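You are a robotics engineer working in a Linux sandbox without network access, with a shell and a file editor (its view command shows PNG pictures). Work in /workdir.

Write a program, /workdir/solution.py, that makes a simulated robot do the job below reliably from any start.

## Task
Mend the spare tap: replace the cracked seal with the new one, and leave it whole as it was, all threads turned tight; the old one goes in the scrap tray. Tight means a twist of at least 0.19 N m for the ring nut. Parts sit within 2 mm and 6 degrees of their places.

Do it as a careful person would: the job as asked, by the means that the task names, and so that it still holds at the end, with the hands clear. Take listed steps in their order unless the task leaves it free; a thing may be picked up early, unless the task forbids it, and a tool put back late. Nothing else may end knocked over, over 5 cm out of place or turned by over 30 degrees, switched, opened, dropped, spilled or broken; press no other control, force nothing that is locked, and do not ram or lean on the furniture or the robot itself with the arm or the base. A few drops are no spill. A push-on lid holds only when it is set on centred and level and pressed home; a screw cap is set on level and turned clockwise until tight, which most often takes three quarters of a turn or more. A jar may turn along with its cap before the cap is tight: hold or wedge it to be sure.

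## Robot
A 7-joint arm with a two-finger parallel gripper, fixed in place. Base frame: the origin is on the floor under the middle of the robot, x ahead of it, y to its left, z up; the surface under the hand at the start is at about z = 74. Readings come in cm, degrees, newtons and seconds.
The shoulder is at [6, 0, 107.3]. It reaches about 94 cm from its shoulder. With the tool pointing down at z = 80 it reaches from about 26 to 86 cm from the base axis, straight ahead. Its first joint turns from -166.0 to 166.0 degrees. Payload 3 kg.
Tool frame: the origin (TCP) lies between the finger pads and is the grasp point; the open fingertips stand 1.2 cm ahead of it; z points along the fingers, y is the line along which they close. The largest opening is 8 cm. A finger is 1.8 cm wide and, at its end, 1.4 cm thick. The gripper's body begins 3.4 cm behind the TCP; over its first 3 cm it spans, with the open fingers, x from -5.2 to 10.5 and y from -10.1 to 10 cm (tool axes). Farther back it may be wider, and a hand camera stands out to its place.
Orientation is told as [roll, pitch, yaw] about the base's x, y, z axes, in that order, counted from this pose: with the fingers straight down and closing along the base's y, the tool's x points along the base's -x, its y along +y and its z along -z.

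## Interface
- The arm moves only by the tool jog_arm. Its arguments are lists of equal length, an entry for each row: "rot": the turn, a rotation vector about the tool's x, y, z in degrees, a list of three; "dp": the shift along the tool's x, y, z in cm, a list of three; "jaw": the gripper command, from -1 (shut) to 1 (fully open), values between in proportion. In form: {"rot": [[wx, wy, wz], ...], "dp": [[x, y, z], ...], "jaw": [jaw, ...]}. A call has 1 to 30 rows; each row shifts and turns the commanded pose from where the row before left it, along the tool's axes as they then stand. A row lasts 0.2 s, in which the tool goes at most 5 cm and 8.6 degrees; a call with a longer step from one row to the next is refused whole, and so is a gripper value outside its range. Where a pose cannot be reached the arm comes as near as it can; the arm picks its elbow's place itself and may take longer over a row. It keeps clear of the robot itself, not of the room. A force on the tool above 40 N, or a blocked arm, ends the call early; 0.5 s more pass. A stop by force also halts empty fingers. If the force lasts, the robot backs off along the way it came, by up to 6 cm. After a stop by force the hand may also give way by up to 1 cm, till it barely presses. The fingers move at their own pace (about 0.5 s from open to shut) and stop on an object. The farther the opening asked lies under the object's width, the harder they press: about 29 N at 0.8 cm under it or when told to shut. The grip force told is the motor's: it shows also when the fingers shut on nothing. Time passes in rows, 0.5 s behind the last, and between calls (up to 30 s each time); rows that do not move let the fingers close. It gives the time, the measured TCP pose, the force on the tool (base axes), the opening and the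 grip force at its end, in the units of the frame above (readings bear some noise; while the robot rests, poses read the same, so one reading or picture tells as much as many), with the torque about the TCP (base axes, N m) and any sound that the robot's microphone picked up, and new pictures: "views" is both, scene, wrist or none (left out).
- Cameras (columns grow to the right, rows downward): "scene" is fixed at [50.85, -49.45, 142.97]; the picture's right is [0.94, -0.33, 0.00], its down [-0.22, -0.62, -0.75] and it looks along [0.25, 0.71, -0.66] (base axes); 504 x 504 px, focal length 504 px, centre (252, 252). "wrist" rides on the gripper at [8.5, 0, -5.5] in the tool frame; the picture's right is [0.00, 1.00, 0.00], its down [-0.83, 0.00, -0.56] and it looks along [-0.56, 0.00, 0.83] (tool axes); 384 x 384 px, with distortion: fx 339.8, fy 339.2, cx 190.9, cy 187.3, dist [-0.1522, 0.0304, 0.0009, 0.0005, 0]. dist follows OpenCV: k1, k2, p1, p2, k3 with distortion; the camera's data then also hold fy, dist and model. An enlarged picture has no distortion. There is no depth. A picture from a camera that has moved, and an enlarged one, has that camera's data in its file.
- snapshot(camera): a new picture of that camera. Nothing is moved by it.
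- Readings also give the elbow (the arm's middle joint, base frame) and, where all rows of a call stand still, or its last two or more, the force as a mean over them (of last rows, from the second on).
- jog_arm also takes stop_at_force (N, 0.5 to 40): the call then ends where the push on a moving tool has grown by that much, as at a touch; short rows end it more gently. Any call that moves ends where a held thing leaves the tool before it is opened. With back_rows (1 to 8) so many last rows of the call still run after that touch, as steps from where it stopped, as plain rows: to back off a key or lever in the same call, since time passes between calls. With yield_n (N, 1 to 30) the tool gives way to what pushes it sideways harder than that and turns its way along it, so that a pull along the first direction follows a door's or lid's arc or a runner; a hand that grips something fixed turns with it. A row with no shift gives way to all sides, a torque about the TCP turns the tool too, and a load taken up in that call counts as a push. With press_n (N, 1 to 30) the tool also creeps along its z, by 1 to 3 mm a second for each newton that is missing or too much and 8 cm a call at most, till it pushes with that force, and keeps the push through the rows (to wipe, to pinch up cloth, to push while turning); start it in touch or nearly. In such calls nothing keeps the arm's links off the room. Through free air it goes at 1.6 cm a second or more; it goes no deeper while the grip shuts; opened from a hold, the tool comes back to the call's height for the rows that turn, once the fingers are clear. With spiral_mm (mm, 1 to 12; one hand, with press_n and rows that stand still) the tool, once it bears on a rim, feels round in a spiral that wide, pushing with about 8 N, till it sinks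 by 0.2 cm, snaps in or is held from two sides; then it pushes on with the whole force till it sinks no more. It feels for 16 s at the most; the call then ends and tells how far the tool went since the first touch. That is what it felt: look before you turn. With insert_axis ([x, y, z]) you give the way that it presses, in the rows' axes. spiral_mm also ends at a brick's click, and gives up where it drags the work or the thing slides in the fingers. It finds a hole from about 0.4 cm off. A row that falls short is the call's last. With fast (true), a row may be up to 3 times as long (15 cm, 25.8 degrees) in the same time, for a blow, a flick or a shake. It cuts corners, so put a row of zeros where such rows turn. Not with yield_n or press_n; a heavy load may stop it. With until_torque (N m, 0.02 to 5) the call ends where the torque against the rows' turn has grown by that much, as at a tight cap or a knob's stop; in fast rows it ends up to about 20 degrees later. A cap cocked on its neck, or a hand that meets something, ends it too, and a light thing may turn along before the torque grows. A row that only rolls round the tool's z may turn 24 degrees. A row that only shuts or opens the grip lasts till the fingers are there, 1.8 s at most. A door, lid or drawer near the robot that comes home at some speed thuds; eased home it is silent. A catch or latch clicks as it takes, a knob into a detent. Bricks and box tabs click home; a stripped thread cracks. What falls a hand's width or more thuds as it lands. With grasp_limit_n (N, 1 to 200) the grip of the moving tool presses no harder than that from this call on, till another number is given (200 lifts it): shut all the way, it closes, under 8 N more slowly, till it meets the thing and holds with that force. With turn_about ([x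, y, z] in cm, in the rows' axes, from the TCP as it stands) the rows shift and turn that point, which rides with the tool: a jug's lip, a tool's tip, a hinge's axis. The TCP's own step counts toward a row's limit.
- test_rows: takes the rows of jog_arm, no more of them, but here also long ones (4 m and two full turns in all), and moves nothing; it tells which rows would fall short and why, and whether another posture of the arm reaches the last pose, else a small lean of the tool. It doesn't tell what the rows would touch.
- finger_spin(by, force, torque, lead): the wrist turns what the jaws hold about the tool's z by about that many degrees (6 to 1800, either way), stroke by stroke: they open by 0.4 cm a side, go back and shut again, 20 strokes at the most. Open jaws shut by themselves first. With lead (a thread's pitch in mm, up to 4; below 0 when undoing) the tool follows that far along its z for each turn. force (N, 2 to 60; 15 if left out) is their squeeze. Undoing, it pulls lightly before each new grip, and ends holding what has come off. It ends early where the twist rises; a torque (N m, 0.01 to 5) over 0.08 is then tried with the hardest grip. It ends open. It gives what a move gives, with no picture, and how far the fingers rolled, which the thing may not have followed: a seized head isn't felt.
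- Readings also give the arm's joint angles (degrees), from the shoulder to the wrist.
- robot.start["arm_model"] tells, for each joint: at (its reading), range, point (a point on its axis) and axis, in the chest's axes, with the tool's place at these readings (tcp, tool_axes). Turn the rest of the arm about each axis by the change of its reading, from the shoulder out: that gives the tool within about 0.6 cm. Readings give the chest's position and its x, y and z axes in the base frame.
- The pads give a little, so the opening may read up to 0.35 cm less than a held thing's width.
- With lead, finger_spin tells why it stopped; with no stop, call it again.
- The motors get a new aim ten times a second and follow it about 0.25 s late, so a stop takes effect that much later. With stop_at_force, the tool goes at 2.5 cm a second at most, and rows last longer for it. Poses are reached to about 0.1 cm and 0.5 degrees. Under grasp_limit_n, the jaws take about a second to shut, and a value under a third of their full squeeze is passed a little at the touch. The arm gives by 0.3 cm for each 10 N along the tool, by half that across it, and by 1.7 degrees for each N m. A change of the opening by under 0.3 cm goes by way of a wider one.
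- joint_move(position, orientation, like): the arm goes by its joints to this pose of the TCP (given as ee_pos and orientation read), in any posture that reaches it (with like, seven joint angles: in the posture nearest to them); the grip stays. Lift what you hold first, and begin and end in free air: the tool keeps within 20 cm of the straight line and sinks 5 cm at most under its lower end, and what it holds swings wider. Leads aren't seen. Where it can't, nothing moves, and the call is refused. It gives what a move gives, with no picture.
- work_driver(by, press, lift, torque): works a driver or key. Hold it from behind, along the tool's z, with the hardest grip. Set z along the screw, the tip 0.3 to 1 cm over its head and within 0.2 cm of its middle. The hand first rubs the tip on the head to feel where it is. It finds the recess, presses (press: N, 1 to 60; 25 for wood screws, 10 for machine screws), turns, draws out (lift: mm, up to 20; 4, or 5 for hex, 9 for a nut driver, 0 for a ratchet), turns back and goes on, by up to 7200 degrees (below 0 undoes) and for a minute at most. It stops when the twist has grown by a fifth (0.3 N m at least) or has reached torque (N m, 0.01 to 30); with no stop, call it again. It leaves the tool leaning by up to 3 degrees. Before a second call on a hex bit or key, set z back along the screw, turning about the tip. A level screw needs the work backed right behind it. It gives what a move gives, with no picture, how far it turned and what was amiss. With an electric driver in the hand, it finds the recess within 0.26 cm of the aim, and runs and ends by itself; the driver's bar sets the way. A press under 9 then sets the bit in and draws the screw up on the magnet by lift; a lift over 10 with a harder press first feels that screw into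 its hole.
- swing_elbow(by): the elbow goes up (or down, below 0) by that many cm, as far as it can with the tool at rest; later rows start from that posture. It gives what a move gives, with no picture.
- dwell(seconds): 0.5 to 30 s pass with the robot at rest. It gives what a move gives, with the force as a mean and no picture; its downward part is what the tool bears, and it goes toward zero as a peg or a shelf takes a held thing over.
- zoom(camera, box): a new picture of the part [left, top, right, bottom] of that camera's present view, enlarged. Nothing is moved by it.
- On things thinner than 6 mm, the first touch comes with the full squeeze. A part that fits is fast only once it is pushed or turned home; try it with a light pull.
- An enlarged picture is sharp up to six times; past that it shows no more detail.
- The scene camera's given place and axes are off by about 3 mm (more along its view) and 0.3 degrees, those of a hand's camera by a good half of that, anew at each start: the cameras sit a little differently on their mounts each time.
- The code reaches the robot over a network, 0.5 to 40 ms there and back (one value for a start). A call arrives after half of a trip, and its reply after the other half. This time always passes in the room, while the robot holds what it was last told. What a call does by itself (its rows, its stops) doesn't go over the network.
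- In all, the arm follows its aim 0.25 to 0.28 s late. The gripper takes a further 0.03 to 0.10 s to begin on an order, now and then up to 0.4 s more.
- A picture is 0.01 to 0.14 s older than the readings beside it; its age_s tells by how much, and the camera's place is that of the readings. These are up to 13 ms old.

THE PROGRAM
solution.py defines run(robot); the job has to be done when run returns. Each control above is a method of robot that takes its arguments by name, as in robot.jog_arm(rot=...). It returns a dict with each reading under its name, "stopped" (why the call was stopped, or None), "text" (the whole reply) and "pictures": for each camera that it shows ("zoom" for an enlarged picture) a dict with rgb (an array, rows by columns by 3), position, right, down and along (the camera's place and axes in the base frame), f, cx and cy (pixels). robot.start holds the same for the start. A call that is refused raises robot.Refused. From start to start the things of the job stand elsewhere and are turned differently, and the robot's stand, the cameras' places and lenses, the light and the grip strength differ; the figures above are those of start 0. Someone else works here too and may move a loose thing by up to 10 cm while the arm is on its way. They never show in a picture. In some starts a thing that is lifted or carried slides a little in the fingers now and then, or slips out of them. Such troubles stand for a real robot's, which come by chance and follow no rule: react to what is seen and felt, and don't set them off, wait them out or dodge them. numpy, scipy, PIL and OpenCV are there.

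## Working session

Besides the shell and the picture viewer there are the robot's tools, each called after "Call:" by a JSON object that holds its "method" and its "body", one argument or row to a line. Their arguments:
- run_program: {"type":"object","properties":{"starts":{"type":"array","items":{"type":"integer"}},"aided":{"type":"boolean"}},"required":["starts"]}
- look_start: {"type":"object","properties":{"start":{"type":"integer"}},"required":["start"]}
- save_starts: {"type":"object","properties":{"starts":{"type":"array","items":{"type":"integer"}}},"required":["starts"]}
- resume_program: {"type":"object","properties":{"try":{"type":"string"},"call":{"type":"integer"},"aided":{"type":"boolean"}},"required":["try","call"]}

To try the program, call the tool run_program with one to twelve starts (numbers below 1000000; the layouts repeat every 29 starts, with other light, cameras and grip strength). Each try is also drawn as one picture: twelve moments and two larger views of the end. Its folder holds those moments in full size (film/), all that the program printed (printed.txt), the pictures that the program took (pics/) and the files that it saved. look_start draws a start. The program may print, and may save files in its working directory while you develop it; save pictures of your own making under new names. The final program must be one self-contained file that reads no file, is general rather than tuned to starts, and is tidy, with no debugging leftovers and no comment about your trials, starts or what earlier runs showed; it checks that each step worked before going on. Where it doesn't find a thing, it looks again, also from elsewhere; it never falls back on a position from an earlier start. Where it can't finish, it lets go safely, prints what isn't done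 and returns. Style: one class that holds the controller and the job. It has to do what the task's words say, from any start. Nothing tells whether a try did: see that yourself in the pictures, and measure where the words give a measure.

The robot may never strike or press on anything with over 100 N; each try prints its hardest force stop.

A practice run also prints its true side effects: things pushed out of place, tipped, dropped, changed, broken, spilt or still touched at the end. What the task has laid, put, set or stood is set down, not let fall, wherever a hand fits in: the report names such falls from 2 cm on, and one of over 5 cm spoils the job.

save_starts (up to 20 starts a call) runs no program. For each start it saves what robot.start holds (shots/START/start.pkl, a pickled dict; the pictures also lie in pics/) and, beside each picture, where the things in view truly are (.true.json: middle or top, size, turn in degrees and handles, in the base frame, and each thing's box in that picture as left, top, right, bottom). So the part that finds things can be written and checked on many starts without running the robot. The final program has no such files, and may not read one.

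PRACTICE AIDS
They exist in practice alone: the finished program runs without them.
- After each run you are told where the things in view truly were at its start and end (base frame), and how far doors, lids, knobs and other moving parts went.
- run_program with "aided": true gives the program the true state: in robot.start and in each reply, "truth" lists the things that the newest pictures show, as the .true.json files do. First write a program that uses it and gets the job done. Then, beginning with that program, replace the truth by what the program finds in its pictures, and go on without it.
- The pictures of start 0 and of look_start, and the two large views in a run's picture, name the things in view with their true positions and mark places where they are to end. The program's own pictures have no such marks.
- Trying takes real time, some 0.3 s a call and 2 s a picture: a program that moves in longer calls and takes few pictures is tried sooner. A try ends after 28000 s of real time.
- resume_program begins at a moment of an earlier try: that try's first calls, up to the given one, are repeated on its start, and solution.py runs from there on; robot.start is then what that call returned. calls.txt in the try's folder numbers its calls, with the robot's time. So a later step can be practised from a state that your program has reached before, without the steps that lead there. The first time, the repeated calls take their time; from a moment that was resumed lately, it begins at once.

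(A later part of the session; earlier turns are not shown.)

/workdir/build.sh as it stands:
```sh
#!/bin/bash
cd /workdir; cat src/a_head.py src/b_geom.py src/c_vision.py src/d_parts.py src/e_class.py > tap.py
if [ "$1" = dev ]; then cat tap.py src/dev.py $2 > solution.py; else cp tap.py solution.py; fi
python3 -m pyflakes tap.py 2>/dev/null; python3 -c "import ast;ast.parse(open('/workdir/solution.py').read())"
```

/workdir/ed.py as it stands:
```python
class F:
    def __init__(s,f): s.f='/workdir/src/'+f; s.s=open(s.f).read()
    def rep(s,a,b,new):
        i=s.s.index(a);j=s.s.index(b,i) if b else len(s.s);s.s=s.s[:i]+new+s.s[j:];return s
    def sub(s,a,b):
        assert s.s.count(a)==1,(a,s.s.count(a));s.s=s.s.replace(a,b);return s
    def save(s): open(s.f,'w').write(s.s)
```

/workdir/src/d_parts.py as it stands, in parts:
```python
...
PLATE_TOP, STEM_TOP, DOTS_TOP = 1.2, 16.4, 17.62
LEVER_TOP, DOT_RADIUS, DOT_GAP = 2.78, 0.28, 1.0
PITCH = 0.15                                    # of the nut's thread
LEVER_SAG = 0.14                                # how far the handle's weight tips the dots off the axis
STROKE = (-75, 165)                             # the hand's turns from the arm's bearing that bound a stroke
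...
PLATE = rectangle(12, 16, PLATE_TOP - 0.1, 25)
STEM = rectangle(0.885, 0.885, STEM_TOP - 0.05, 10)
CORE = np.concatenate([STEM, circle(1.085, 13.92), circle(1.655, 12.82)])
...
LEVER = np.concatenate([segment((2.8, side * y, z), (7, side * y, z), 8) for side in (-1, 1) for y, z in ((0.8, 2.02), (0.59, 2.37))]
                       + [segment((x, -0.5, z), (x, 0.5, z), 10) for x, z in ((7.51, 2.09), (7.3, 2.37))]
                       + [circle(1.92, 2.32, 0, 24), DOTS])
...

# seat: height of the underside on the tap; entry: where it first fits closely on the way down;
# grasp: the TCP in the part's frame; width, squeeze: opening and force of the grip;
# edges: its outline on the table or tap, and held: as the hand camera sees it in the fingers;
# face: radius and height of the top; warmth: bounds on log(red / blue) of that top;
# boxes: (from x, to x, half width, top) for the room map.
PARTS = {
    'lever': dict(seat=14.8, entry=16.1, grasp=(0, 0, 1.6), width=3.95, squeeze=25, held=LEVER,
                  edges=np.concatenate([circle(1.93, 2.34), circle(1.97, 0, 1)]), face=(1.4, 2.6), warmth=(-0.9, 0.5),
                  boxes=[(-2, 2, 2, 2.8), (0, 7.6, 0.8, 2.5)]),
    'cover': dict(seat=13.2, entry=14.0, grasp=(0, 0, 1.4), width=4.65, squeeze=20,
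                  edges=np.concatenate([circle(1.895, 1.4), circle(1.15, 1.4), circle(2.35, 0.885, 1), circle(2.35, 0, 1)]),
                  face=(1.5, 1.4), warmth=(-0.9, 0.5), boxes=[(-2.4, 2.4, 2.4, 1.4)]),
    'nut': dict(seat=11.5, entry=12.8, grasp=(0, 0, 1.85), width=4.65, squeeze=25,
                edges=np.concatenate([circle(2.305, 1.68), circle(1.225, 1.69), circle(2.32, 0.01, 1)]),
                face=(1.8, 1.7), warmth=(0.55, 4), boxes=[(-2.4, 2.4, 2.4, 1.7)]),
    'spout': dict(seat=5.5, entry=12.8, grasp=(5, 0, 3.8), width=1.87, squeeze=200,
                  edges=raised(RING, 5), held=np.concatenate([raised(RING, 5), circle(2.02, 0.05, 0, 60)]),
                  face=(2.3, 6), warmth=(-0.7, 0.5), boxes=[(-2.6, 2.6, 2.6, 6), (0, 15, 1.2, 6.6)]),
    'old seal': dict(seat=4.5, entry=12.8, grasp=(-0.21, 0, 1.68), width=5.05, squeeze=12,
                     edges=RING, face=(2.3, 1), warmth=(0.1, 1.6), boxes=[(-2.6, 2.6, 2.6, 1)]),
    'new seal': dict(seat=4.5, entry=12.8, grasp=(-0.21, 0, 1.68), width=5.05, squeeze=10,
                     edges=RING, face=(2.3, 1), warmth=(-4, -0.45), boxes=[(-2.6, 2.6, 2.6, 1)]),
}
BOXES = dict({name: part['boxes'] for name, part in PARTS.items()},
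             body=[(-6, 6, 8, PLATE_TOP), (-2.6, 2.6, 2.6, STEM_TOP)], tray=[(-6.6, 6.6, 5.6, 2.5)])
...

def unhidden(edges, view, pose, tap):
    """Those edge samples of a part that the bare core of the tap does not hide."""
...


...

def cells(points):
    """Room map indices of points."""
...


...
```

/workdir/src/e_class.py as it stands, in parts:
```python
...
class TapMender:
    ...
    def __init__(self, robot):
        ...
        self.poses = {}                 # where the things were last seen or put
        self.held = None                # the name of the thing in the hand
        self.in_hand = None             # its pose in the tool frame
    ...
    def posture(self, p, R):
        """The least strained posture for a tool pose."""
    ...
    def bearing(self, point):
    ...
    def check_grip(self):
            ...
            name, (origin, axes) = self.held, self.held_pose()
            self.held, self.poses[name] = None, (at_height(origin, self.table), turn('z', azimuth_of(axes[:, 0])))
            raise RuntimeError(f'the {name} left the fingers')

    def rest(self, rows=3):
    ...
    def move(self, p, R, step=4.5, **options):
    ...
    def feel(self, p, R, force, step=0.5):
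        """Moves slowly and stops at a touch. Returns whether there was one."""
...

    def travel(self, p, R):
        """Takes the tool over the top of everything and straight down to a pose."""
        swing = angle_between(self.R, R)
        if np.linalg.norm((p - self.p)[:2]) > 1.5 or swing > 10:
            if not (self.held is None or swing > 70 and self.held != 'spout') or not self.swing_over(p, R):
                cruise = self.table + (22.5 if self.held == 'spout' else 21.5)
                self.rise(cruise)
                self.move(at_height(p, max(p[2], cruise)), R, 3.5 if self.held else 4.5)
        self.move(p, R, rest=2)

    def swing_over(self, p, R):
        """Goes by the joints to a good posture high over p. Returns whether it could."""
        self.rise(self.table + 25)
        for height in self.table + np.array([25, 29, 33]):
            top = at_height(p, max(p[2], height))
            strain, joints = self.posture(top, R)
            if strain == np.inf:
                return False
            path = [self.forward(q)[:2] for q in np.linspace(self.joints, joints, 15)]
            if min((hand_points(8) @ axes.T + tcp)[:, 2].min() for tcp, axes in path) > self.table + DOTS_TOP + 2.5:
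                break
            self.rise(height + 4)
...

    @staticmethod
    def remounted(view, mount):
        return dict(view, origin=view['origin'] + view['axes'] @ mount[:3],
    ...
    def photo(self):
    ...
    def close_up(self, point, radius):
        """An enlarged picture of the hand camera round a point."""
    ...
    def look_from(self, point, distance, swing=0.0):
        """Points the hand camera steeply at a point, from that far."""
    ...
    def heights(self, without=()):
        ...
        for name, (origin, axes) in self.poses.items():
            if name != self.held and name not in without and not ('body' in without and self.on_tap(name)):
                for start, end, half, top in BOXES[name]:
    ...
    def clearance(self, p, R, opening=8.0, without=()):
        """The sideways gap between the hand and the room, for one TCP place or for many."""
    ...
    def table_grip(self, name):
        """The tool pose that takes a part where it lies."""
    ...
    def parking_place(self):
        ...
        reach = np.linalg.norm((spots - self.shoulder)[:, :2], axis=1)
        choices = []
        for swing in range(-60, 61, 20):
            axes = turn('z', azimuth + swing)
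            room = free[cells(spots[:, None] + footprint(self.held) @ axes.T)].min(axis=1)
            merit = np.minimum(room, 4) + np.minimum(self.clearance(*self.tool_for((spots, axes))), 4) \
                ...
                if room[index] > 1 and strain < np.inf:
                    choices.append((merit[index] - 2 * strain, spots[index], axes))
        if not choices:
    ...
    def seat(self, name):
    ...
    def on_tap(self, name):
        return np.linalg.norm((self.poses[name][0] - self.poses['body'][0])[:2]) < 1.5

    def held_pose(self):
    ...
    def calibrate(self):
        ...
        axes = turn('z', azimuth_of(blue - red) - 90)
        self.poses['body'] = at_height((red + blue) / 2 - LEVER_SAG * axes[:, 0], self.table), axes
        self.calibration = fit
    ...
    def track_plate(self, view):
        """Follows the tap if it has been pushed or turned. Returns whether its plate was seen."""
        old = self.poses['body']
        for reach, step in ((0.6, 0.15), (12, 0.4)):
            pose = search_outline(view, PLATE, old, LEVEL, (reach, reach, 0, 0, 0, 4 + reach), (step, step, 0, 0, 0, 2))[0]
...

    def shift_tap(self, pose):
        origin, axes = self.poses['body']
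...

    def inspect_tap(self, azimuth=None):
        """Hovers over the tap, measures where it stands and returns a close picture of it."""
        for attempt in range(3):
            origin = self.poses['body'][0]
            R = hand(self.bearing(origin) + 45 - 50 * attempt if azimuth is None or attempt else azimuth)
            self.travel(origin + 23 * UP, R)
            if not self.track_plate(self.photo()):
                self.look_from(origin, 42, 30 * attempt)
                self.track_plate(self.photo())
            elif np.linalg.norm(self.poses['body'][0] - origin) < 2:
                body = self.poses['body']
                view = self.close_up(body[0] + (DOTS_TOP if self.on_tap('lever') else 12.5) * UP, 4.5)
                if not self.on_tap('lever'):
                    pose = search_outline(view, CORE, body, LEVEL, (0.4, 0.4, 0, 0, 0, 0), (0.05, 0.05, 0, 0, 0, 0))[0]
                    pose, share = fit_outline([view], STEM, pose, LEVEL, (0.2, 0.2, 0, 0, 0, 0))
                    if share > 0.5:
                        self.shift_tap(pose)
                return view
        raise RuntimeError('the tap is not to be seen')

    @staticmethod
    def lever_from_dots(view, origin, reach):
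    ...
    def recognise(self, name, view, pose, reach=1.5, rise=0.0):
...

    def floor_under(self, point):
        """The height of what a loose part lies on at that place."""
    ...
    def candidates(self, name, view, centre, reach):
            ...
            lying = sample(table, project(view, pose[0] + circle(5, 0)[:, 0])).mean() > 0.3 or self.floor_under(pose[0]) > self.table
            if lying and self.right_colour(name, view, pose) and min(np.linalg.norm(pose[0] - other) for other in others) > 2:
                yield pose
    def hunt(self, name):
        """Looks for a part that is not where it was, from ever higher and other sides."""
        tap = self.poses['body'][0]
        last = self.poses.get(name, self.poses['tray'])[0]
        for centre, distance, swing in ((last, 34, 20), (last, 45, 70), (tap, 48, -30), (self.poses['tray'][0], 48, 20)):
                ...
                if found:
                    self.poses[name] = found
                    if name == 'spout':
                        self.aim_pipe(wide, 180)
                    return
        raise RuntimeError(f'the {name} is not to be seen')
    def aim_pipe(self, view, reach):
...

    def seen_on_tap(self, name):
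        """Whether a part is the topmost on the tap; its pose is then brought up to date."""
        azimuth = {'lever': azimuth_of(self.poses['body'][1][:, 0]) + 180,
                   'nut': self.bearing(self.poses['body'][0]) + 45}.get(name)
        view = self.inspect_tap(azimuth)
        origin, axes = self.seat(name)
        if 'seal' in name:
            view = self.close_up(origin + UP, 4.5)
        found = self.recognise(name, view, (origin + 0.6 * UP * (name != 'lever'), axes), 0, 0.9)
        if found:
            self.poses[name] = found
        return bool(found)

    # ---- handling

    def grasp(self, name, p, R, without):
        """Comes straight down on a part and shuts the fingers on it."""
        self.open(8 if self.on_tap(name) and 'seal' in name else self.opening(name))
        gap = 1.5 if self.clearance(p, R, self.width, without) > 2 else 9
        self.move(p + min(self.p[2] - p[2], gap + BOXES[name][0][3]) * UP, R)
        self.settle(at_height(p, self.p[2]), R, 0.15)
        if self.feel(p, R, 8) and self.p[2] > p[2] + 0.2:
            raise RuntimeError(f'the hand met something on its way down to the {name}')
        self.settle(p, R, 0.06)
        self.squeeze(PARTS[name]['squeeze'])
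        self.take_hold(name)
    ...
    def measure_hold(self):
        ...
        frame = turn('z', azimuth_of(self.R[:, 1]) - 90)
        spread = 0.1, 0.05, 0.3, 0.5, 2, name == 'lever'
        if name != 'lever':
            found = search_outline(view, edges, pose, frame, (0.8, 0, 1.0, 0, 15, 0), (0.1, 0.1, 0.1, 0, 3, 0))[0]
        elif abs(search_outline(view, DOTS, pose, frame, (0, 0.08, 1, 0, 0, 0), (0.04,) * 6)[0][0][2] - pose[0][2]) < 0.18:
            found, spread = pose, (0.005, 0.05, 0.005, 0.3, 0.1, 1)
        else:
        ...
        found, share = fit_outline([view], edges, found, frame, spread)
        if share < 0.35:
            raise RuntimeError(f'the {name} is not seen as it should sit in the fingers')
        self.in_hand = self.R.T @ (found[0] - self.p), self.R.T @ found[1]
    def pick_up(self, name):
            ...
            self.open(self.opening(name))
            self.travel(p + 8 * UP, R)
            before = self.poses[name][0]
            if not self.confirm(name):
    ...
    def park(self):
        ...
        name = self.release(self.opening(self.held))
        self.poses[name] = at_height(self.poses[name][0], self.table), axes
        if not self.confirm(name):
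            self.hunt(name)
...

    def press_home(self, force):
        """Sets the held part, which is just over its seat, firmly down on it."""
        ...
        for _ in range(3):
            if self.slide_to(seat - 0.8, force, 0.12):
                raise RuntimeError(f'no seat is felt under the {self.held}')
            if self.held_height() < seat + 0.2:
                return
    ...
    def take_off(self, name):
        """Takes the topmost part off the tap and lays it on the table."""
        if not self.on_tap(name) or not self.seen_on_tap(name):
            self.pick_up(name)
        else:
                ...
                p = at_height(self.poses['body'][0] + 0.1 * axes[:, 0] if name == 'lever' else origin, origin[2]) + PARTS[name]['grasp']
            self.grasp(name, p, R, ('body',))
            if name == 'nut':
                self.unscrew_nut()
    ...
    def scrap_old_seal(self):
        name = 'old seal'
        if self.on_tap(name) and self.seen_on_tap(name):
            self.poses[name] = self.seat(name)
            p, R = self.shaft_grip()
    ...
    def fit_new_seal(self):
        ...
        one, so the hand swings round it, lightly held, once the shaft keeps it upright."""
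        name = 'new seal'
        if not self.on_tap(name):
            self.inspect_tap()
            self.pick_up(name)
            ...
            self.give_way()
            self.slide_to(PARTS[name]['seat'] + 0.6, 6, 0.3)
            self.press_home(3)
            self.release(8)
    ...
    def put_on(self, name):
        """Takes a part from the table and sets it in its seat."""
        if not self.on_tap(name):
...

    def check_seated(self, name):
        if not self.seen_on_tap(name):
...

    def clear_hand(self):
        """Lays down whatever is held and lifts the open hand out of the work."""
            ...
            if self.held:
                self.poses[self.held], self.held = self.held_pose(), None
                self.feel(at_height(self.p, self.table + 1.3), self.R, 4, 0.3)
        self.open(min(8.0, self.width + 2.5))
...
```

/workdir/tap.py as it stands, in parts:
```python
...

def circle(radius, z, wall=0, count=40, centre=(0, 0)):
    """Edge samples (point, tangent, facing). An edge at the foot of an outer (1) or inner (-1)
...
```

View /workdir/tmp/a.png

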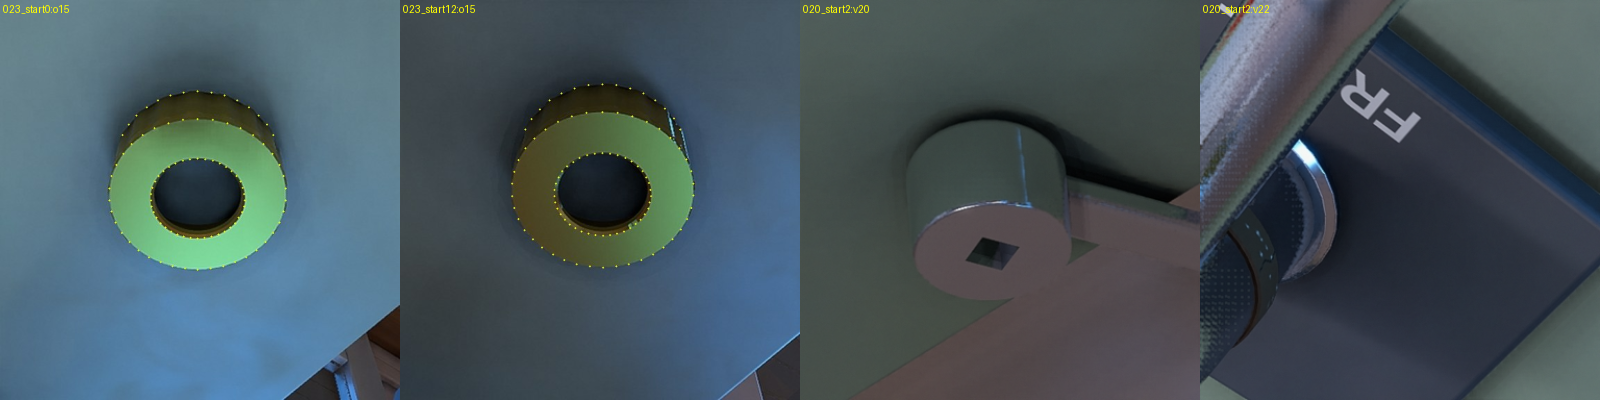

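```bash
cd /workdir && cat > tmp/e1.py <<'E'
from ed import F
d=F('d_parts.py')
d.sub("LEVER_SAG = 0.14                                # how far the handle's weight tips the dots off the axis","LEVER_SAG = 3.2                                 # how far its handle's weight tips it on the stem")
d.sub("# face: radius and height of the top; warmth: bounds on log(red / blue) of that top;","# face: radius and height of the top; colour: bounds on that top's warmth and greenness;")
d.sub("face=(1.4, 2.6), warmth=(-0.9, 0.5)","face=(1.4, 2.6), colour=GREY")
d.sub("face=(1.5, 1.4), warmth=(-0.9, 0.5)","face=(1.5, 1.4), colour=GREY")
d.sub("warmth=(0.55, 4)","colour=((-0.4, 0.17), (4, 1))")
d.sub("warmth=(-0.7, 0.5)","colour=GREY")
d.sub("warmth=(0.1, 1.6)","colour=((0.1, -0.4), (1.6, 0.05))")
d.sub("warmth=(-4, -0.45)","colour=((-4, -0.4), (-0.55, 0.06))")
d.sub("# seat: height","GREY = (-0.8, -0.4), (0.5, 0.04)\n\n# seat: height")
d.sub('''def unhidden(''','''def right_colour(name, view, points):
    """The share of the points at which the picture has the colour of a part's top."""
    r, g, b = tint(view, points)
    low, high = PARTS[name]['colour']
    colours = np.c_[r - b, g - (r + b) / 2]
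    return np.mean(np.all((colours > low) & (colours < high), axis=1))


def unhidden(''')
d.save()
g=F('b_geom.py')
g.sub('''def circle(''','''def placed(points, pose):
    return np.asarray(points) @ pose[1].T + pose[0]


def circle(''').save()
f=F('e_class.py')
f.sub("(red + blue) / 2 - LEVER_SAG * axes[:, 0]","(red + blue) / 2 - LEVER_TOP * np.radians(LEVER_SAG) * axes[:, 0]")
f.rep('''    def travel(self''','''    def swing_over''','''    def travel(self, p, R):
        """Takes the tool over the top of everything and straight down to a pose."""
        if np.linalg.norm((p - self.p)[:2]) > 1.5 or angle_between(self.R, R) > 10:
            top = at_height(p, max(p[2], self.table + (22.5 if self.held == 'spout' else 21.5)))
            if not (self.needs_swing(top, R) and self.swing_over(p, R)):
                self.rise(min(top[2], self.table + 22.5))
                self.move(top, R, 3.5 if self.held else 4.5)
                if not self.arrived(top, R) and not (self.held != 'spout' and self.swing_over(p, R)):
                    raise RuntimeError('the arm cannot reach its place')
        self.move(p, R, rest=2)

    def arrived(self, p, R):
        return np.linalg.norm(self.p - p) < 1.2 and angle_between(self.R, R) < 5

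    def needs_swing(self, p, R):
        """Whether to go by the joints. The spout never does: its glide ring lies loose on it."""
        if self.held in (None, 'spout'):
            return self.held is None
        return angle_between(self.R, R) > 70 or abs(self.posture(p, R)[1] - self.joints)[4] > np.radians(100)

''')
f.rep('''        for reach, step in ((0.6, 0.15), (12, 0.4)):''','''    def shift_tap''','''        for reach, step, least in ((0.6, 0.15, 0.4), (12, 0.4, 0.55)):
            pose = search_outline(view, PLATE, old, LEVEL, (reach, reach, 0, 0, 0, 4 + 2 * reach), (step, step, 0, 0, 0, 2))[0]
            pose, share = fit_outline([view], unhidden(PLATE, view, pose, pose[0]), pose, LEVEL, (0.3, 0.3, 0, 0, 0, 2))
            if share > least:
                self.shift_tap((pose[0] if np.linalg.norm(pose[0] - old[0]) > 0.5 else old[0], pose[1]))
                return True
        return False

''')
f.rep('''    def inspect_tap(''','''    @staticmethod
    def lever_from_dots''','''    def inspect_tap(self, azimuth=None):
        """Hovers over the tap, measures where it stands and returns a close picture of it."""
        for attempt in range(3):
            origin = self.poses['body'][0]
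            R = hand(self.bearing(origin) + 45 - 50 * attempt if azimuth is None or attempt else azimuth)
            self.travel(origin + 23 * UP, R)
            if not self.track_plate(self.photo()):
                self.look_from(origin, 42, 30 * attempt)
                self.track_plate(self.photo())
            elif np.linalg.norm(self.poses['body'][0] - origin) < 2:
                body = self.poses['body']
                view = self.close_up(body[0] + (DOTS_TOP if self.on_tap('lever') else 12.5) * UP, 4.5)
                if not self.on_tap('lever'):
                    pose = search_outline(view, CORE, body, LEVEL, (0.6, 0.6, 0, 0, 0, 0), (0.05,) * 6)[0]
                    pose, share = fit_outline([view], STEM, pose, LEVEL, (0.2, 0.2, 0, 0, 0, 0))
                    if share > 0.6:
                        self.shift_tap(pose)
                return view
        raise RuntimeError('the tap is not to be seen')

''')
f.rep('''    @staticmethod
    def right_colour''','''    def floor_under''','''    def recognise(self, name, view, pose, reach=1.5):
        """The pose of an upright part within reach of pose, at its height; or None."""
        if name == 'lever':
            found = self.lever_from_dots(view, pose[0], reach + 1)
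            found = found and search_outline(view, LEVER, found, LEVEL, (0, 0, 0, 0, 0, 8), (0.03, 0, 0, 0, 0, 0.4))[0]
            return found and fit_outline([view], LEVER, found, LEVEL, (0.1, 0.1, 0, 0, 0, 1))[0]
        edges = PARTS[name]['edges']
        found = search_outline(view, edges, pose, LEVEL, (reach, reach, 0, 0, 0, 0), (0.1,) * 6)[0]
        found, share = fit_outline([view], edges, found, LEVEL, (0.1, 0.1, 0, 0, 0, 0))
        if share > 0.65 and right_colour(name, view, placed(circle(*PARTS[name]['face'])[:, 0], found)) > 0.55:
            return found

    def recognise_on_tap(self, name, view):
        """The pose of a part if it is the topmost on the tap, in or over its seat; or None."""
        tap, (origin, axes) = self.poses['body'][0], self.seat(name)
        if name == 'lever':
            found = self.recognise(name, view, (origin, axes), 0.5)
            return found and (found[0] - LEVER_TOP * np.radians(LEVER_SAG) * found[1][:, 0], found[1] @ turn('y', LEVER_SAG))
        edges = unhidden(PARTS[name]['edges'], view, (origin, axes), tap)
        rise = 0.2 if 'seal' in name else 0.9
        found = search_outline(view, edges, (origin + 2 / 3 * rise * UP, axes), LEVEL, (0, 0, rise, 0, 0, 0), (0.1,) * 6)[0]
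        found, share = fit_outline([view], edges, found, LEVEL, (0.05, 0.05, 0.1, 0, 0, 0))
        face = placed(unhidden(circle(*PARTS[name]['face']), view, found, tap)[:, 0], found)
        if share > (0.3 if 'seal' in name else 0.52) and right_colour(name, view, face) > 0.75:
            return found

''')
f.sub("self.right_colour(name, view, pose) and min(","right_colour(name, view, placed(circle(*PARTS[name]['face'])[:, 0], pose)) > 0.35 and min(")
f.rep('''    def seen_on_tap(''','''    # ---- handling''','''    def seen_on_tap(self, name):
        """Whether a part is the topmost on the tap; its pose is then brought up to date."""
        origin, axes = self.poses['body']
        first = azimuth_of(axes[:, 0]) + 180 if name == 'lever' else self.bearing(origin) + 45
        for azimuth in (first, self.bearing(origin) - 20, self.bearing(origin) + 110):
            view = self.inspect_tap(azimuth)
            if 'seal' in name:
                view = self.close_up(self.seat(name)[0] + UP, 4.5)
            found = self.recognise_on_tap(name, view)
            if found:
                self.poses[name] = found
                return True
        return False

    def locate(self, name):
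        """Makes sure where a part is that was last known on the tap, or is lost."""
        if name not in self.lost and not self.on_tap(name):
            return
        near = np.linalg.norm((self.poses[name][0] - self.poses['body'][0])[:2]) < 8
        if not (near and self.seen_on_tap(name)):
            self.lost.add(name)
            self.hunt(name)
        self.lost.discard(name)

''')
f.sub("        self.held = None                # the name","        self.lost = set()               # the parts that are not where they were\n        self.held = None                # the name")
f.sub('''turn('z', azimuth_of(axes[:, 0])))
            raise''','''turn('z', azimuth_of(axes[:, 0])))
            self.lost.add(name)
            raise''')
f.sub('''                    self.poses[name] = found
                    if name == 'spout':
                        self.aim_pipe(wide, 180)''','''                    self.poses[name] = found
                    self.lost.discard(name)
                    if name == 'spout':
                        self.aim_pipe(wide, 180)''')
f.sub('''        tap = self.poses['body'][0]
        last =''','''        self.lost.add(name)
        tap = self.poses['body'][0]
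        last =''')
f.sub("if name != self.held and name not in without","if name != self.held and name not in {*without, *self.lost}")
f.sub("        return np.linalg.norm((self.poses[name][0] - self.poses['body'][0])[:2]) < 1.5","        return name not in self.lost and np.linalg.norm((self.poses[name][0] - self.poses['body'][0])[:2]) < 1.5")
f.sub('''            found, spread = pose, (0.005, 0.05, 0.005, 0.3, 0.1, 1)''','''            found, spread, least = pose, (0.005, 0.05, 0.005, 0.3, 0.1, 1), 0.15''')
f.sub("        spread = 0.1, 0.05, 0.3, 0.5, 2, name == 'lever'\n","        spread, least = (0.1, 0.05, 0.3, 0.5, 2, name == 'lever'), 0.35\n")
f.sub("        if share < 0.35:\n            raise RuntimeError(f'the {name} is not seen as","        if share < least:\n            raise RuntimeError(f'the {name} is not seen as")
f.sub('''            self.travel(p + 8 * UP, R)
            before''','''            self.travel(p + (8 if self.clearance(p + 8 * UP, R) > 1.5 else 18) * UP, R)
            before''')
f.sub('''        gap = 1.5 if self.clearance(p, R, self.width, without) > 2 else 9''','''        gap = 1.5 if self.clearance(p, R, self.width, without) > 1.5 else 18''')
# seals parked from the level grip
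f.sub('''            axes = turn('z', azimuth + swing)
            room =''','''            axes = turn('z', azimuth + swing) @ attitude
            spots[:, 2] = self.table + depth_of(self.held, axes)
            room =''')
f.sub("choices.append((merit[index] - 2 * strain, spots[index], axes))","choices.append((merit[index] - 2 * strain, spots[index].copy(), axes))")
f.sub('''        choices = []
        for swing in range(-60, 61, 20):''','''        slant = np.degrees(np.arccos(-self.in_hand[1][2, 2]))
        choices, attitude = [], turn('y', 45 - slant) if slant > 50 else LEVEL
        for swing in range(-60, 61, 20):''')
f.sub("        self.poses[name] = at_height(self.poses[name][0], self.table), axes\n","        self.poses[name] = at_height(self.poses[name][0], self.table), turn('z', azimuth_of(axes[:, 0]))\n")
f.sub('''    def press_home(self, force):''','''    def press_home(self, force, doubt=0.25):''')
f.sub("self.slide_to(seat - 0.8, force, 0.12)","self.slide_to(seat - 0.6 - doubt, force, 0.12)")
f.sub("self.held_height() < seat + 0.2:","self.held_height() < seat + doubt:")
f.rep('''        if not self.on_tap(name) or not self.seen_on_tap(name):
            self.pick_up(name)''','''            self.grasp(name, p, R, ('body',))
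            if name == 'nut':''','''        self.locate(name)
        if not self.on_tap(name):
            self.pick_up(name)
        else:
            origin, axes = self.poses[name]
            if name == 'spout':
                self.aim_pipe(self.photo(), 40)
                p, R = self.table_grip(name)
                self.travel(p + 13 * UP, R)
            elif name == 'lever':
                p, R = placed(PARTS[name]['grasp'], (origin, axes)), hand(azimuth_of(axes[:, 0]) + 180)
                self.travel(at_height(p, self.p[2]), R)
            else:
                p, R = origin + PARTS[name]['grasp'], hand(azimuth_of(self.R[:, 1]) - 90)
''')
f.sub("        if self.on_tap(name) and self.seen_on_tap(name):\n            self.poses[name] = self.seat(name)","        self.locate(name)\n        if self.on_tap(name):\n            self.poses[name] = self.seat(name)")
f.sub('''        name = 'new seal'
        if not self.on_tap(name):''','''        name = 'new seal'
        self.locate(name)
        if not self.on_tap(name):''')
f.sub('''            self.slide_to(PARTS[name]['seat'] + 0.6, 6, 0.3)
            self.press_home(3)''','''            self.slide_to(PARTS[name]['seat'] + 1, 6, 0.3)
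            self.press_home(3, 0.9)''')
f.rep('''        """Takes a part from the table and sets it in its seat."""''','''            self.pick_up(name)''','''        """Takes a part from the table and sets it in its seat; one left on the tap by a failed attempt comes off first."""
        self.locate(name)
        if self.on_tap(name) and (name == 'nut' or not self.seated(name)):
            self.take_off(name)
        if not self.on_tap(name):
''')
f.rep('''    def check_seated(''','''    def clear_hand''','''    def seated(self, name):
        return 'seal' in name or abs(self.poses[name][0][2] - self.seat(name)[0][2]) < 0.4

    def check_seated(self, name):
        if not self.seen_on_tap(name):
            raise RuntimeError(f'the {name} is not seen on the tap')
        if not self.seated(name):
            raise RuntimeError(f'the {name} is not down in its seat')

''')
f.sub('''                self.poses[self.held], self.held = self.held_pose(), None
                self.feel(''','''                self.lost.add(self.held)
                self.poses[self.held], self.held = self.held_pose(), None
                self.feel(''')
f.save()
d=F('d_parts.py').sub('''def cells(''','''def depth_of(name, axes):
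    """How far a round part in that attitude reaches below its origin."""
    return BOXES[name][0][2] * np.sin(np.radians(lean_of(axes)))


def cells(''').save()
E
PYTHONPATH=. python3 tmp/e1.py; ./build.sh dev; python3 - <<'E'
from tap import *
R=side_hand(30,70); A=turn('z',azimuth_of(R[:,1])-90); ih=R.T@A
slant=np.degrees(np.arccos(-ih[2,2])); R2=A@turn('y',45-slant)@ih.T; print(slant,np.degrees(np.arccos(-R2[2,2])))
E
```

```text
70.0 44.999999999999986
```

```bash
cd /workdir && cat > tmp/e1.py <<'E'
from ed import F
f=F('e_class.py')
f.sub('''            if found:
                self.poses[name] = found
                return True
        return False

    def locate''','''            if found:
                self.poses[name] = found
                if name == 'spout':
                    self.aim_pipe(self.photo(), 180)
                return True
        return False

    def locate''')
f.sub("                self.aim_pipe(self.photo(), 40)\n","")
f.sub('''        return 'seal' in name or abs(self.poses[name][0][2] - self.seat(name)[0][2]) < 0.4
''','''        (origin, axes), (place, square) = self.poses[name], self.seat(name)
        if name in ('lever', 'spout') and abs(wrap(azimuth_of(axes[:, 0]) - azimuth_of(square[:, 0]))) > 5:
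            return False
        return 'seal' in name or abs(origin[2] - place[2]) < 0.4
''')
f.sub("is not down in its seat","does not sit as it should")
f.save()
E
PYTHONPATH=. python3 tmp/e1.py; ./build.sh dev
```

```text
(no output)
```

Call:
{"method": "run_program", "body": {
  "starts": [14,15,16,17,18,19,20,21,22,23,24,25],
  "aided": true
}}

```text
start 14: the program ran to its end; ended at 651 s after 403 calls; force stops 0; side effects: none; picture: runs/024_start14/film.png
truly, at the start (base frame, cm): tap body middle [59.8, 30.8, 82.2], turned -48.0 degrees; new seal middle [49.1, 10.1, 74.5], turned 102.0 degrees; tap spout middle [55.1, 26.6, 82.7], turned -48.0 degrees; glide ring middle [59.7, 30.7, 85.0], turned -48.0 degrees; cover ring middle [59.8, 30.8, 87.9], turned -48.0 degrees; tap lever middle [57.7, 28.9, 90.0], turned -48.0 degrees; ring nut middle [59.8, 30.8, 86.4], turned -48.0 degrees; cracked seal middle [59.8, 30.8, 79.0], turned -48.0 degrees; scrap top [62.5, 1.7, 74.4], turned -72.0 degrees; scrap tray middle [62.5, 1.7, 75.2], turned -72.0 degrees
truly, at the end (base frame, cm): tap body middle [59.8, 30.8, 82.2], turned -48.0 degrees; new seal middle [59.8, 30.8, 79.0], turned 11.0 degrees; tap spout middle [55.2, 26.7, 82.7], turned -49.0 degrees; glide ring middle [59.8, 30.8, 85.0], turned -51.0 degrees; cover ring middle [59.8, 30.8, 87.9], turned -68.0 degrees; tap lever middle [57.7, 28.9, 90.0], turned -48.0 degrees; ring nut middle [59.8, 30.8, 86.4], turned 104.0 degrees; cracked seal middle [61.9, 2.3, 74.9], turned -47.0 degrees; scrap top [62.5, 1.7, 74.4], turned -72.0 degrees; leaflet middle [82.7, 7.4, 87.3], turned -93.0 degrees; scrap tray middle [62.5, 1.7, 75.2], turned -72.0 degrees
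Trying to put back the nut: the fingers shut to 0.0 cm instead of on the nut
The tap is whole again with its new seal, and the old seal lies in the tray.

start 15: the program ran to its end; ended at 637 s after 385 calls; force stops 0; side effects: none; picture: runs/024_start15/film.png
truly, at the start (base frame, cm): tap body middle [56.5, 54.7, 82.2], turned -56.0 degrees; new seal middle [52.5, 30.8, 74.5], turned 141.0 degrees; tap spout middle [51.3, 51.2, 82.7], turned -56.0 degrees; glide ring middle [56.4, 54.6, 85.0], turned -56.0 degrees; cover ring middle [56.5, 54.7, 87.9], turned -56.0 degrees; tap lever middle [54.2, 53.1, 90.0], turned -56.0 degrees; ring nut middle [56.5, 54.7, 86.4], turned -56.0 degrees; cracked seal middle [56.5, 54.7, 79.0], turned -56.0 degrees; scrap top [64.7, 36.2, 74.4], turned -89.0 degrees; sponge fin middle [57.2, -0.5, 79.9], turned -90.0 degrees; pump head middle [41.1, -1.5, 75.1], turned -90.0 degrees; soap bottle middle [50.0, 11.0, 79.4], turned -90.0 degrees; pump barrel middle [64.0, -0.5, 81.4], turned -90.0 degrees; pump collar middle [41.0, 8.0, 75.4], turned -90.0 degrees; neck seal middle [49.0, 0.0, 74.4], turned -90.0 degrees; pump spring middle [58.0, 4.7, 76.7], turned -90.0 degrees
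truly, at the end (base frame, cm): tap body middle [56.5, 54.7, 82.2], turned -56.0 degrees; new seal middle [56.5, 54.7, 79.0], turned 151.0 degrees; tap spout middle [51.4, 51.2, 82.7], turned -56.0 degrees; glide ring middle [56.5, 54.7, 85.0], turned -56.0 degrees; cover ring middle [56.4, 54.6, 87.9], turned -55.0 degrees; tap lever middle [54.2, 53.1, 90.0], turned -56.0 degrees; ring nut middle [56.5, 54.7, 86.4], turned -117.0 degrees; cracked seal middle [64.0, 36.4, 74.9], turned -71.0 degrees; scrap top [64.7, 36.2, 74.4], turned -89.0 degrees; scrap tray middle [64.7, 36.2, 75.2], turned -89.0 degrees; leaflet middle [90.4, 50.8, 87.3], turned -87.0 degrees
The tap is whole again with its new seal, and the old seal lies in the tray.

start 16: the program ran to its end; ended at 673 s after 413 calls; force stops 0; side effects: none; picture: runs/024_start16/film.png
truly, at the start (base frame, cm): tap body middle [62.5, 17.0, 82.2], turned -140.0 degrees; new seal middle [56.8, 1.8, 74.5], turned 100.0 degrees; tap spout middle [58.5, 21.8, 82.7], turned -140.0 degrees; glide ring middle [62.4, 17.1, 85.0], turned -140.0 degrees; cover ring middle [62.5, 17.0, 87.9], turned -140.0 degrees; tap lever middle [60.7, 19.2, 90.0], turned -140.0 degrees; ring nut middle [62.5, 17.0, 86.4], turned -140.0 degrees; cracked seal middle [62.5, 17.0, 79.0], turned -140.0 degrees; scrap top [67.8, -9.9, 74.4], turned -90.0 degrees; soap bottle middle [60.0, -29.0, 79.4], turned -90.0 degrees; scrap tray middle [67.8, -9.9, 75.2], turned -90.0 degrees; pump collar middle [51.0, -32.0, 75.4], turned -90.0 degrees
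truly, at the end (base frame, cm): tap body middle [62.5, 17.0, 82.2], turned -140.0 degrees; new seal middle [62.5, 17.0, 79.0], turned -22.0 degrees; tap spout middle [58.6, 21.8, 82.7], turned -141.0 degrees; glide ring middle [62.5, 17.0, 85.0], turned -142.0 degrees; cover ring middle [62.5, 17.1, 87.9], turned -121.0 degrees; tap lever middle [60.7, 19.2, 90.0], turned -140.0 degrees; ring nut middle [62.5, 17.0, 86.4], turned -152.0 degrees; cracked seal middle [66.5, -9.2, 74.9], turned -154.0 degrees; scrap top [67.8, -9.9, 74.4], turned -90.0 degrees; leaflet middle [93.0, 18.7, 87.3], turned -106.0 degrees; scrap tray middle [67.8, -9.9, 75.2], turned -90.0 degrees
The tap is whole again with its new seal, and the old seal lies in the tray.

start 17: the program ran to its end; ended at 638 s after 396 calls; force stops 0; side effects: none; picture: runs/024_start17/film.png
truly, at the start (base frame, cm): tap body middle [76.2, 13.5, 82.2], turned -75.0 degrees; new seal middle [54.6, 12.1, 74.5], turned 113.0 degrees; tap spout middle [70.1, 12.0, 82.7], turned -75.0 degrees; glide ring middle [76.1, 13.5, 85.0], turned -75.0 degrees; cover ring middle [76.2, 13.5, 87.9], turned -75.0 degrees; tap lever middle [73.5, 12.8, 90.0], turned -75.0 degrees; ring nut middle [76.2, 13.5, 86.4], turned -75.0 degrees; cracked seal middle [76.2, 13.5, 79.0], turned -75.0 degrees; scrap top [70.8, -8.0, 74.4], turned -74.0 degrees; pump collar middle [56.0, -32.0, 75.4], turned -90.0 degrees; soap bottle middle [65.0, -29.0, 79.4], turned -90.0 degrees; scrap tray middle [70.8, -8.0, 75.2], turned -74.0 degrees
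truly, at the end (base frame, cm): tap body middle [76.2, 13.5, 82.2], turned -75.0 degrees; new seal middle [76.1, 13.5, 79.0], turned 129.0 degrees; tap spout middle [70.2, 12.1, 82.7], turned -77.0 degrees; glide ring middle [76.2, 13.5, 85.0], turned -77.0 degrees; cover ring middle [76.1, 13.5, 87.9], turned -75.0 degrees; tap lever middle [73.5, 12.9, 90.0], turned -75.0 degrees; ring nut middle [76.2, 13.5, 86.4], turned 31.0 degrees; cracked seal middle [70.5, -7.6, 74.9], turned -93.0 degrees; scrap top [70.8, -7.9, 74.4], turned -74.0 degrees; leaflet middle [100.0, 14.6, 87.3], turned -94.0 degrees; scrap tray middle [70.8, -7.9, 75.2], turned -74.0 degrees
The tap is whole again with its new seal, and the old seal lies in the tray.

start 18: the program ran to its end; ended at 622 s after 382 calls; force stops 0; side effects: none; picture: runs/024_start18/film.png
truly, at the start (base frame, cm): tap body middle [68.8, 23.8, 82.2], turned -146.0 degrees; new seal middle [62.0, 9.4, 74.5], turned -102.0 degrees; tap spout middle [65.3, 29.0, 82.7], turned -146.0 degrees; glide ring middle [68.7, 23.9, 85.0], turned -146.0 degrees; cover ring middle [68.8, 23.8, 87.9], turned -146.0 degrees; tap lever middle [67.2, 26.1, 90.0], turned -146.0 degrees; ring nut middle [68.8, 23.8, 86.4], turned -146.0 degrees; cracked seal middle [68.8, 23.8, 79.0], turned -146.0 degrees; scrap top [77.6, 3.9, 74.4], turned -102.0 degrees
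truly, at the end (base frame, cm): tap body middle [68.8, 23.8, 82.2], turned -146.0 degrees; new seal middle [68.8, 23.8, 79.0], turned 174.0 degrees; tap spout middle [65.4, 28.9, 82.7], turned -147.0 degrees; glide ring middle [68.8, 23.7, 85.0], turned -147.0 degrees; cover ring middle [68.8, 23.8, 87.9], turned -146.0 degrees; tap lever middle [67.3, 26.1, 90.0], turned -146.0 degrees; ring nut middle [68.8, 23.8, 86.4], turned 159.0 degrees; cracked seal middle [76.9, 4.4, 74.9], turned -132.0 degrees; scrap top [77.7, 4.0, 74.4], turned -102.0 degrees; scrap tray middle [77.7, 4.0, 75.2], turned -102.0 degrees; leaflet middle [101.2, 11.4, 87.3], turned -77.0 degrees
The tap is whole again with its new seal, and the old seal lies in the tray.

start 19: the program ran to its end; ended at 712 s after 475 calls; force stops 0; side effects: none; picture: runs/024_start19/film.png
truly, at the start (base frame, cm): tap body middle [72.3, 11.5, 82.2], turned -101.0 degrees; new seal middle [57.8, -0.7, 74.5], turned -98.0 degrees; tap spout middle [66.2, 12.7, 82.7], turned -101.0 degrees; glide ring middle [72.3, 11.5, 85.0], turned -101.0 degrees; cover ring middle [72.3, 11.5, 87.9], turned -101.0 degrees; tap lever middle [69.6, 12.1, 90.0], turned -101.0 degrees; ring nut middle [72.3, 11.5, 86.4], turned -101.0 degrees; cracked seal middle [72.3, 11.5, 79.0], turned -101.0 degrees; scrap top [54.6, 11.6, 74.4], turned 173.0 degrees
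truly, at the end (base frame, cm): tap body middle [72.3, 11.5, 82.2], turned -101.0 degrees; new seal middle [72.3, 11.5, 79.0], turned 141.0 degrees; tap spout middle [66.3, 12.8, 82.7], turned -102.0 degrees; glide ring middle [72.4, 11.5, 85.0], turned -104.0 degrees; cover ring middle [72.3, 11.5, 87.9], turned -110.0 degrees; tap lever middle [76.7, 27.4, 75.4], turned -117.0 degrees; ring nut middle [72.3, 11.5, 86.4], turned -115.0 degrees; cracked seal middle [53.9, 12.0, 74.9], turned -86.0 degrees; scrap top [54.6, 11.6, 74.4], turned 173.0 degrees; scrap tray middle [54.6, 11.6, 75.2], turned 173.0 degrees
Trying to put back the lever: the lever left the fingers
Trying to put back the lever: the lever is not to be seen
Trying to put back the lever: the lever is not to be seen
Trying to put back the lever: the lever is not to be seen
Not done: put back the lever

start 20: the program ran to its end; ended at 673 s after 428 calls; force stops 0; side effects: none; picture: runs/024_start20/film.png
truly, at the start (base frame, cm): tap body middle [65.6, 18.9, 82.2], turned -86.0 degrees; new seal middle [59.5, -15.7, 74.5], turned -16.0 degrees; tap spout middle [59.4, 18.5, 82.7], turned -86.0 degrees; glide ring middle [65.5, 18.9, 85.0], turned -86.0 degrees; cover ring middle [65.6, 18.9, 87.9], turned -86.0 degrees; tap lever middle [62.8, 18.7, 90.0], turned -86.0 degrees; ring nut middle [65.6, 18.9, 86.4], turned -86.0 degrees; cracked seal middle [65.6, 18.9, 79.0], turned -86.0 degrees; scrap top [66.3, -2.0, 74.4], turned 84.0 degrees; scrap tray middle [66.3, -2.0, 75.2], turned 84.0 degrees; soap bottle middle [55.0, -29.0, 79.4], turned -90.0 degrees
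truly, at the end (base frame, cm): tap body middle [65.6, 18.9, 82.2], turned -86.0 degrees; new seal middle [65.6, 18.9, 79.0], turned 14.0 degrees; tap spout middle [59.5, 18.5, 82.7], turned -87.0 degrees; glide ring middle [65.7, 18.8, 85.0], turned -87.0 degrees; cover ring middle [65.6, 18.9, 87.9], turned -86.0 degrees; tap lever middle [62.8, 18.7, 90.0], turned -86.0 degrees; ring nut middle [65.6, 18.9, 86.4], turned -128.0 degrees; cracked seal middle [65.7, -1.4, 74.9], turned -91.0 degrees; scrap top [66.3, -2.0, 74.4], turned 84.0 degrees; scrap tray middle [66.3, -2.0, 75.2], turned 84.0 degrees; leaflet middle [94.7, 16.5, 87.3], turned -88.0 degrees
The tap is whole again with its new seal, and the old seal lies in the tray.

start 21: the program ran to its end; ended at 392 s after 276 calls; force stops 0; side effects: none; picture: runs/024_start21/film.png
truly, at the start (base frame, cm): tap body middle [77.6, -2.5, 82.2], turned -89.0 degrees; new seal middle [65.7, 7.3, 74.5], turned 8.0 degrees; tap spout middle [71.4, -2.7, 82.7], turned -89.0 degrees; glide ring middle [77.6, -2.5, 85.0], turned -89.0 degrees; cover ring middle [77.6, -2.5, 87.9], turned -89.0 degrees; tap lever middle [74.9, -2.6, 90.0], turned -89.0 degrees; ring nut middle [77.6, -2.5, 86.4], turned -89.0 degrees; cracked seal middle [77.6, -2.5, 79.0], turned -89.0 degrees; scrap top [63.1, -27.5, 74.4], turned 135.0 degrees
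truly, at the end (base frame, cm): tap body middle [77.6, -2.5, 82.2], turned -89.0 degrees; new seal middle [65.7, 7.3, 74.5], turned 8.0 degrees; tap spout middle [71.2, -2.2, 86.6], turned -92.0 degrees; cover ring middle [71.7, -18.5, 74.7], turned -84.0 degrees; tap lever middle [66.9, 23.5, 75.4], turned -89.0 degrees; ring nut middle [55.7, -10.4, 74.8], turned 170.0 degrees; cracked seal middle [77.7, -2.5, 79.0], turned -87.0 degrees; scrap top [63.1, -27.5, 74.4], turned 135.0 degrees; scrap tray middle [63.1, -27.5, 75.2], turned 135.0 degrees; soap bottle middle [65.0, -44.0, 79.4], turned -90.0 degrees; pump collar middle [56.0, -47.0, 75.4], turned -90.0 degrees
Trying to take off the spout: the spout left the fingers
Trying to take off the spout: the spout is not to be seen
Trying to take off the spout: the spout is not to be seen
Trying to take off the spout: the spout is not to be seen
Not done: take off the spout; put the old seal in the tray; fit the new seal; put back the spout; put back the nut; put back the cover; put back the lever

start 22: the program ran to its end; ended at 618 s after 379 calls; force stops 0; side effects: none; picture: runs/024_start22/film.png
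truly, at the start (base frame, cm): tap body middle [69.6, 19.3, 82.2], turned -89.0 degrees; new seal middle [57.7, -12.9, 74.5], turned -78.0 degrees; tap spout middle [63.4, 19.3, 82.7], turned -89.0 degrees; glide ring middle [69.5, 19.3, 85.0], turned -89.0 degrees; cover ring middle [69.6, 19.3, 87.9], turned -89.0 degrees; tap lever middle [66.8, 19.3, 90.0], turned -89.0 degrees; ring nut middle [69.6, 19.3, 86.4], turned -89.0 degrees; cracked seal middle [69.6, 19.3, 79.0], turned -89.0 degrees; scrap top [67.6, -0.7, 74.4], turned -5.0 degrees; scrap tray middle [67.6, -0.7, 75.2], turned -5.0 degrees
truly, at the end (base frame, cm): tap body middle [69.6, 19.3, 82.2], turned -89.0 degrees; new seal middle [69.6, 19.4, 79.0], turned -179.0 degrees; tap spout middle [63.5, 19.3, 82.7], turned -90.0 degrees; glide ring middle [69.6, 19.3, 85.0], turned -89.0 degrees; cover ring middle [69.6, 19.3, 87.9], turned -89.0 degrees; tap lever middle [66.8, 19.3, 90.0], turned -89.0 degrees; ring nut middle [69.6, 19.3, 86.4], turned 151.0 degrees; cracked seal middle [66.9, 0.0, 74.9], turned -61.0 degrees; scrap top [67.6, -0.7, 74.4], turned -5.0 degrees; leaflet middle [94.6, 14.4, 87.3], turned -88.0 degrees; scrap tray middle [67.6, -0.7, 75.2], turned -5.0 degrees
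The tap is whole again with its new seal, and the old seal lies in the tray.

start 23: the program ran to its end; ended at 624 s after 376 calls; force stops 0; side effects: none; picture: runs/024_start23/film.png
truly, at the start (base frame, cm): tap body middle [38.8, 57.0, 82.2], turned -63.0 degrees; new seal middle [56.6, 32.9, 74.5], turned 91.0 degrees; tap spout middle [33.3, 54.1, 82.7], turned -63.0 degrees; glide ring middle [38.7, 57.0, 85.0], turned -63.0 degrees; cover ring middle [38.8, 57.0, 87.9], turned -63.0 degrees; tap lever middle [36.3, 55.7, 90.0], turned -63.0 degrees; ring nut middle [38.8, 57.0, 86.4], turned -63.0 degrees; cracked seal middle [38.8, 57.0, 79.0], turned -63.0 degrees; scrap top [60.2, 51.1, 74.4], turned -62.0 degrees
truly, at the end (base frame, cm): tap body middle [38.8, 57.0, 82.2], turned -62.0 degrees; new seal middle [38.8, 56.9, 79.0], turned 101.0 degrees; tap spout middle [33.3, 54.2, 82.7], turned -63.0 degrees; glide ring middle [38.8, 57.0, 85.0], turned -64.0 degrees; cover ring middle [38.8, 57.0, 87.9], turned -62.0 degrees; tap lever middle [36.3, 55.7, 90.0], turned -62.0 degrees; ring nut middle [38.8, 57.0, 86.4], turned -78.0 degrees; cracked seal middle [59.2, 51.0, 74.9], turned -62.0 degrees; scrap top [60.2, 51.1, 74.4], turned -62.0 degrees; scrap tray middle [60.2, 51.1, 75.2], turned -62.0 degrees; leaflet middle [66.3, 75.5, 87.3], turned -48.0 degrees
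The tap is whole again with its new seal, and the old seal lies in the tray.

start 24: the program ran to its end; ended at 653 s after 400 calls; force stops 0; side effects: none; picture: runs/024_start24/film.png
truly, at the start (base frame, cm): tap body middle [63.4, 22.2, 82.2], turned -174.0 degrees; new seal middle [59.0, -11.7, 74.5], turned -4.0 degrees; tap spout middle [62.7, 28.4, 82.7], turned -174.0 degrees; glide ring middle [63.3, 22.3, 85.0], turned -174.0 degrees; cover ring middle [63.4, 22.2, 87.9], turned -174.0 degrees; tap lever middle [63.1, 25.0, 90.0], turned -174.0 degrees; ring nut middle [63.4, 22.2, 86.4], turned -174.0 degrees; cracked seal middle [63.4, 22.2, 79.0], turned -174.0 degrees; scrap top [70.2, 0.2, 74.4], turned -97.0 degrees
truly, at the end (base frame, cm): tap body middle [63.4, 22.2, 82.2], turned -174.0 degrees; new seal middle [63.3, 22.1, 79.0], turned 75.0 degrees; tap spout middle [62.8, 28.3, 82.7], turned -175.0 degrees; glide ring middle [63.3, 22.2, 85.0], turned -179.0 degrees; cover ring middle [63.4, 22.3, 87.9], turned -171.0 degrees; tap lever middle [63.1, 25.0, 90.0], turned -174.0 degrees; ring nut middle [63.4, 22.2, 86.4], turned -149.0 degrees; cracked seal middle [69.7, 0.7, 74.9], turned 168.0 degrees; scrap top [70.2, 0.2, 74.4], turned -97.0 degrees; scrap tray middle [70.2, 0.2, 75.2], turned -97.0 degrees; leaflet middle [99.7, 9.7, 87.3], turned -90.0 degrees
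Trying to put back the cover: the fingers shut to 0.0 cm instead of on the cover
The tap is whole again with its new seal, and the old seal lies in the tray.

start 25: the program ran to its end; ended at 848 s after 595 calls; force stops 0; side effects: none; picture: runs/024_start25/film.png
truly, at the start (base frame, cm): tap body middle [79.6, 28.3, 82.2], turned -100.0 degrees; new seal middle [65.2, -1.9, 74.5], turned -138.0 degrees; tap spout middle [73.5, 29.4, 82.7], turned -100.0 degrees; glide ring middle [79.5, 28.3, 85.0], turned -100.0 degrees; cover ring middle [79.6, 28.3, 87.9], turned -100.0 degrees; tap lever middle [76.8, 28.8, 90.0], turned -100.0 degrees; ring nut middle [79.6, 28.3, 86.4], turned -100.0 degrees; cracked seal middle [79.6, 28.3, 79.0], turned -100.0 degrees; scrap top [56.8, 18.6, 74.4], turned -177.0 degrees
truly, at the end (base frame, cm): tap body middle [78.7, 28.3, 82.2], turned -100.0 degrees; new seal middle [78.8, 28.3, 79.0], turned -122.0 degrees; tap spout middle [72.6, 29.4, 82.6], turned -100.0 degrees; glide ring middle [78.3, 28.3, 86.4], turned -98.0 degrees; cover ring middle [59.7, 40.3, 74.7], turned -80.0 degrees; tap lever middle [72.0, 14.5, 75.4], turned -140.0 degrees; ring nut middle [73.6, -7.7, 74.8], turned 117.0 degrees; cracked seal middle [56.1, 19.0, 74.9], turned -103.0 degrees; scrap top [56.8, 18.6, 74.4], turned -177.0 degrees; leaflet middle [101.5, 20.2, 87.3], turned -97.0 degrees; scrap tray middle [56.8, 18.6, 75.2], turned -177.0 degrees
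Trying to put back the spout: the spout left the fingers
Trying to put back the spout: the spout does not go down on the tap
Trying to put back the spout: the spout does not go down on the tap
Trying to put back the spout: the spout is not seen on the tap
Not done: put back the spout; put back the nut; put back the cover; put back the lever
```

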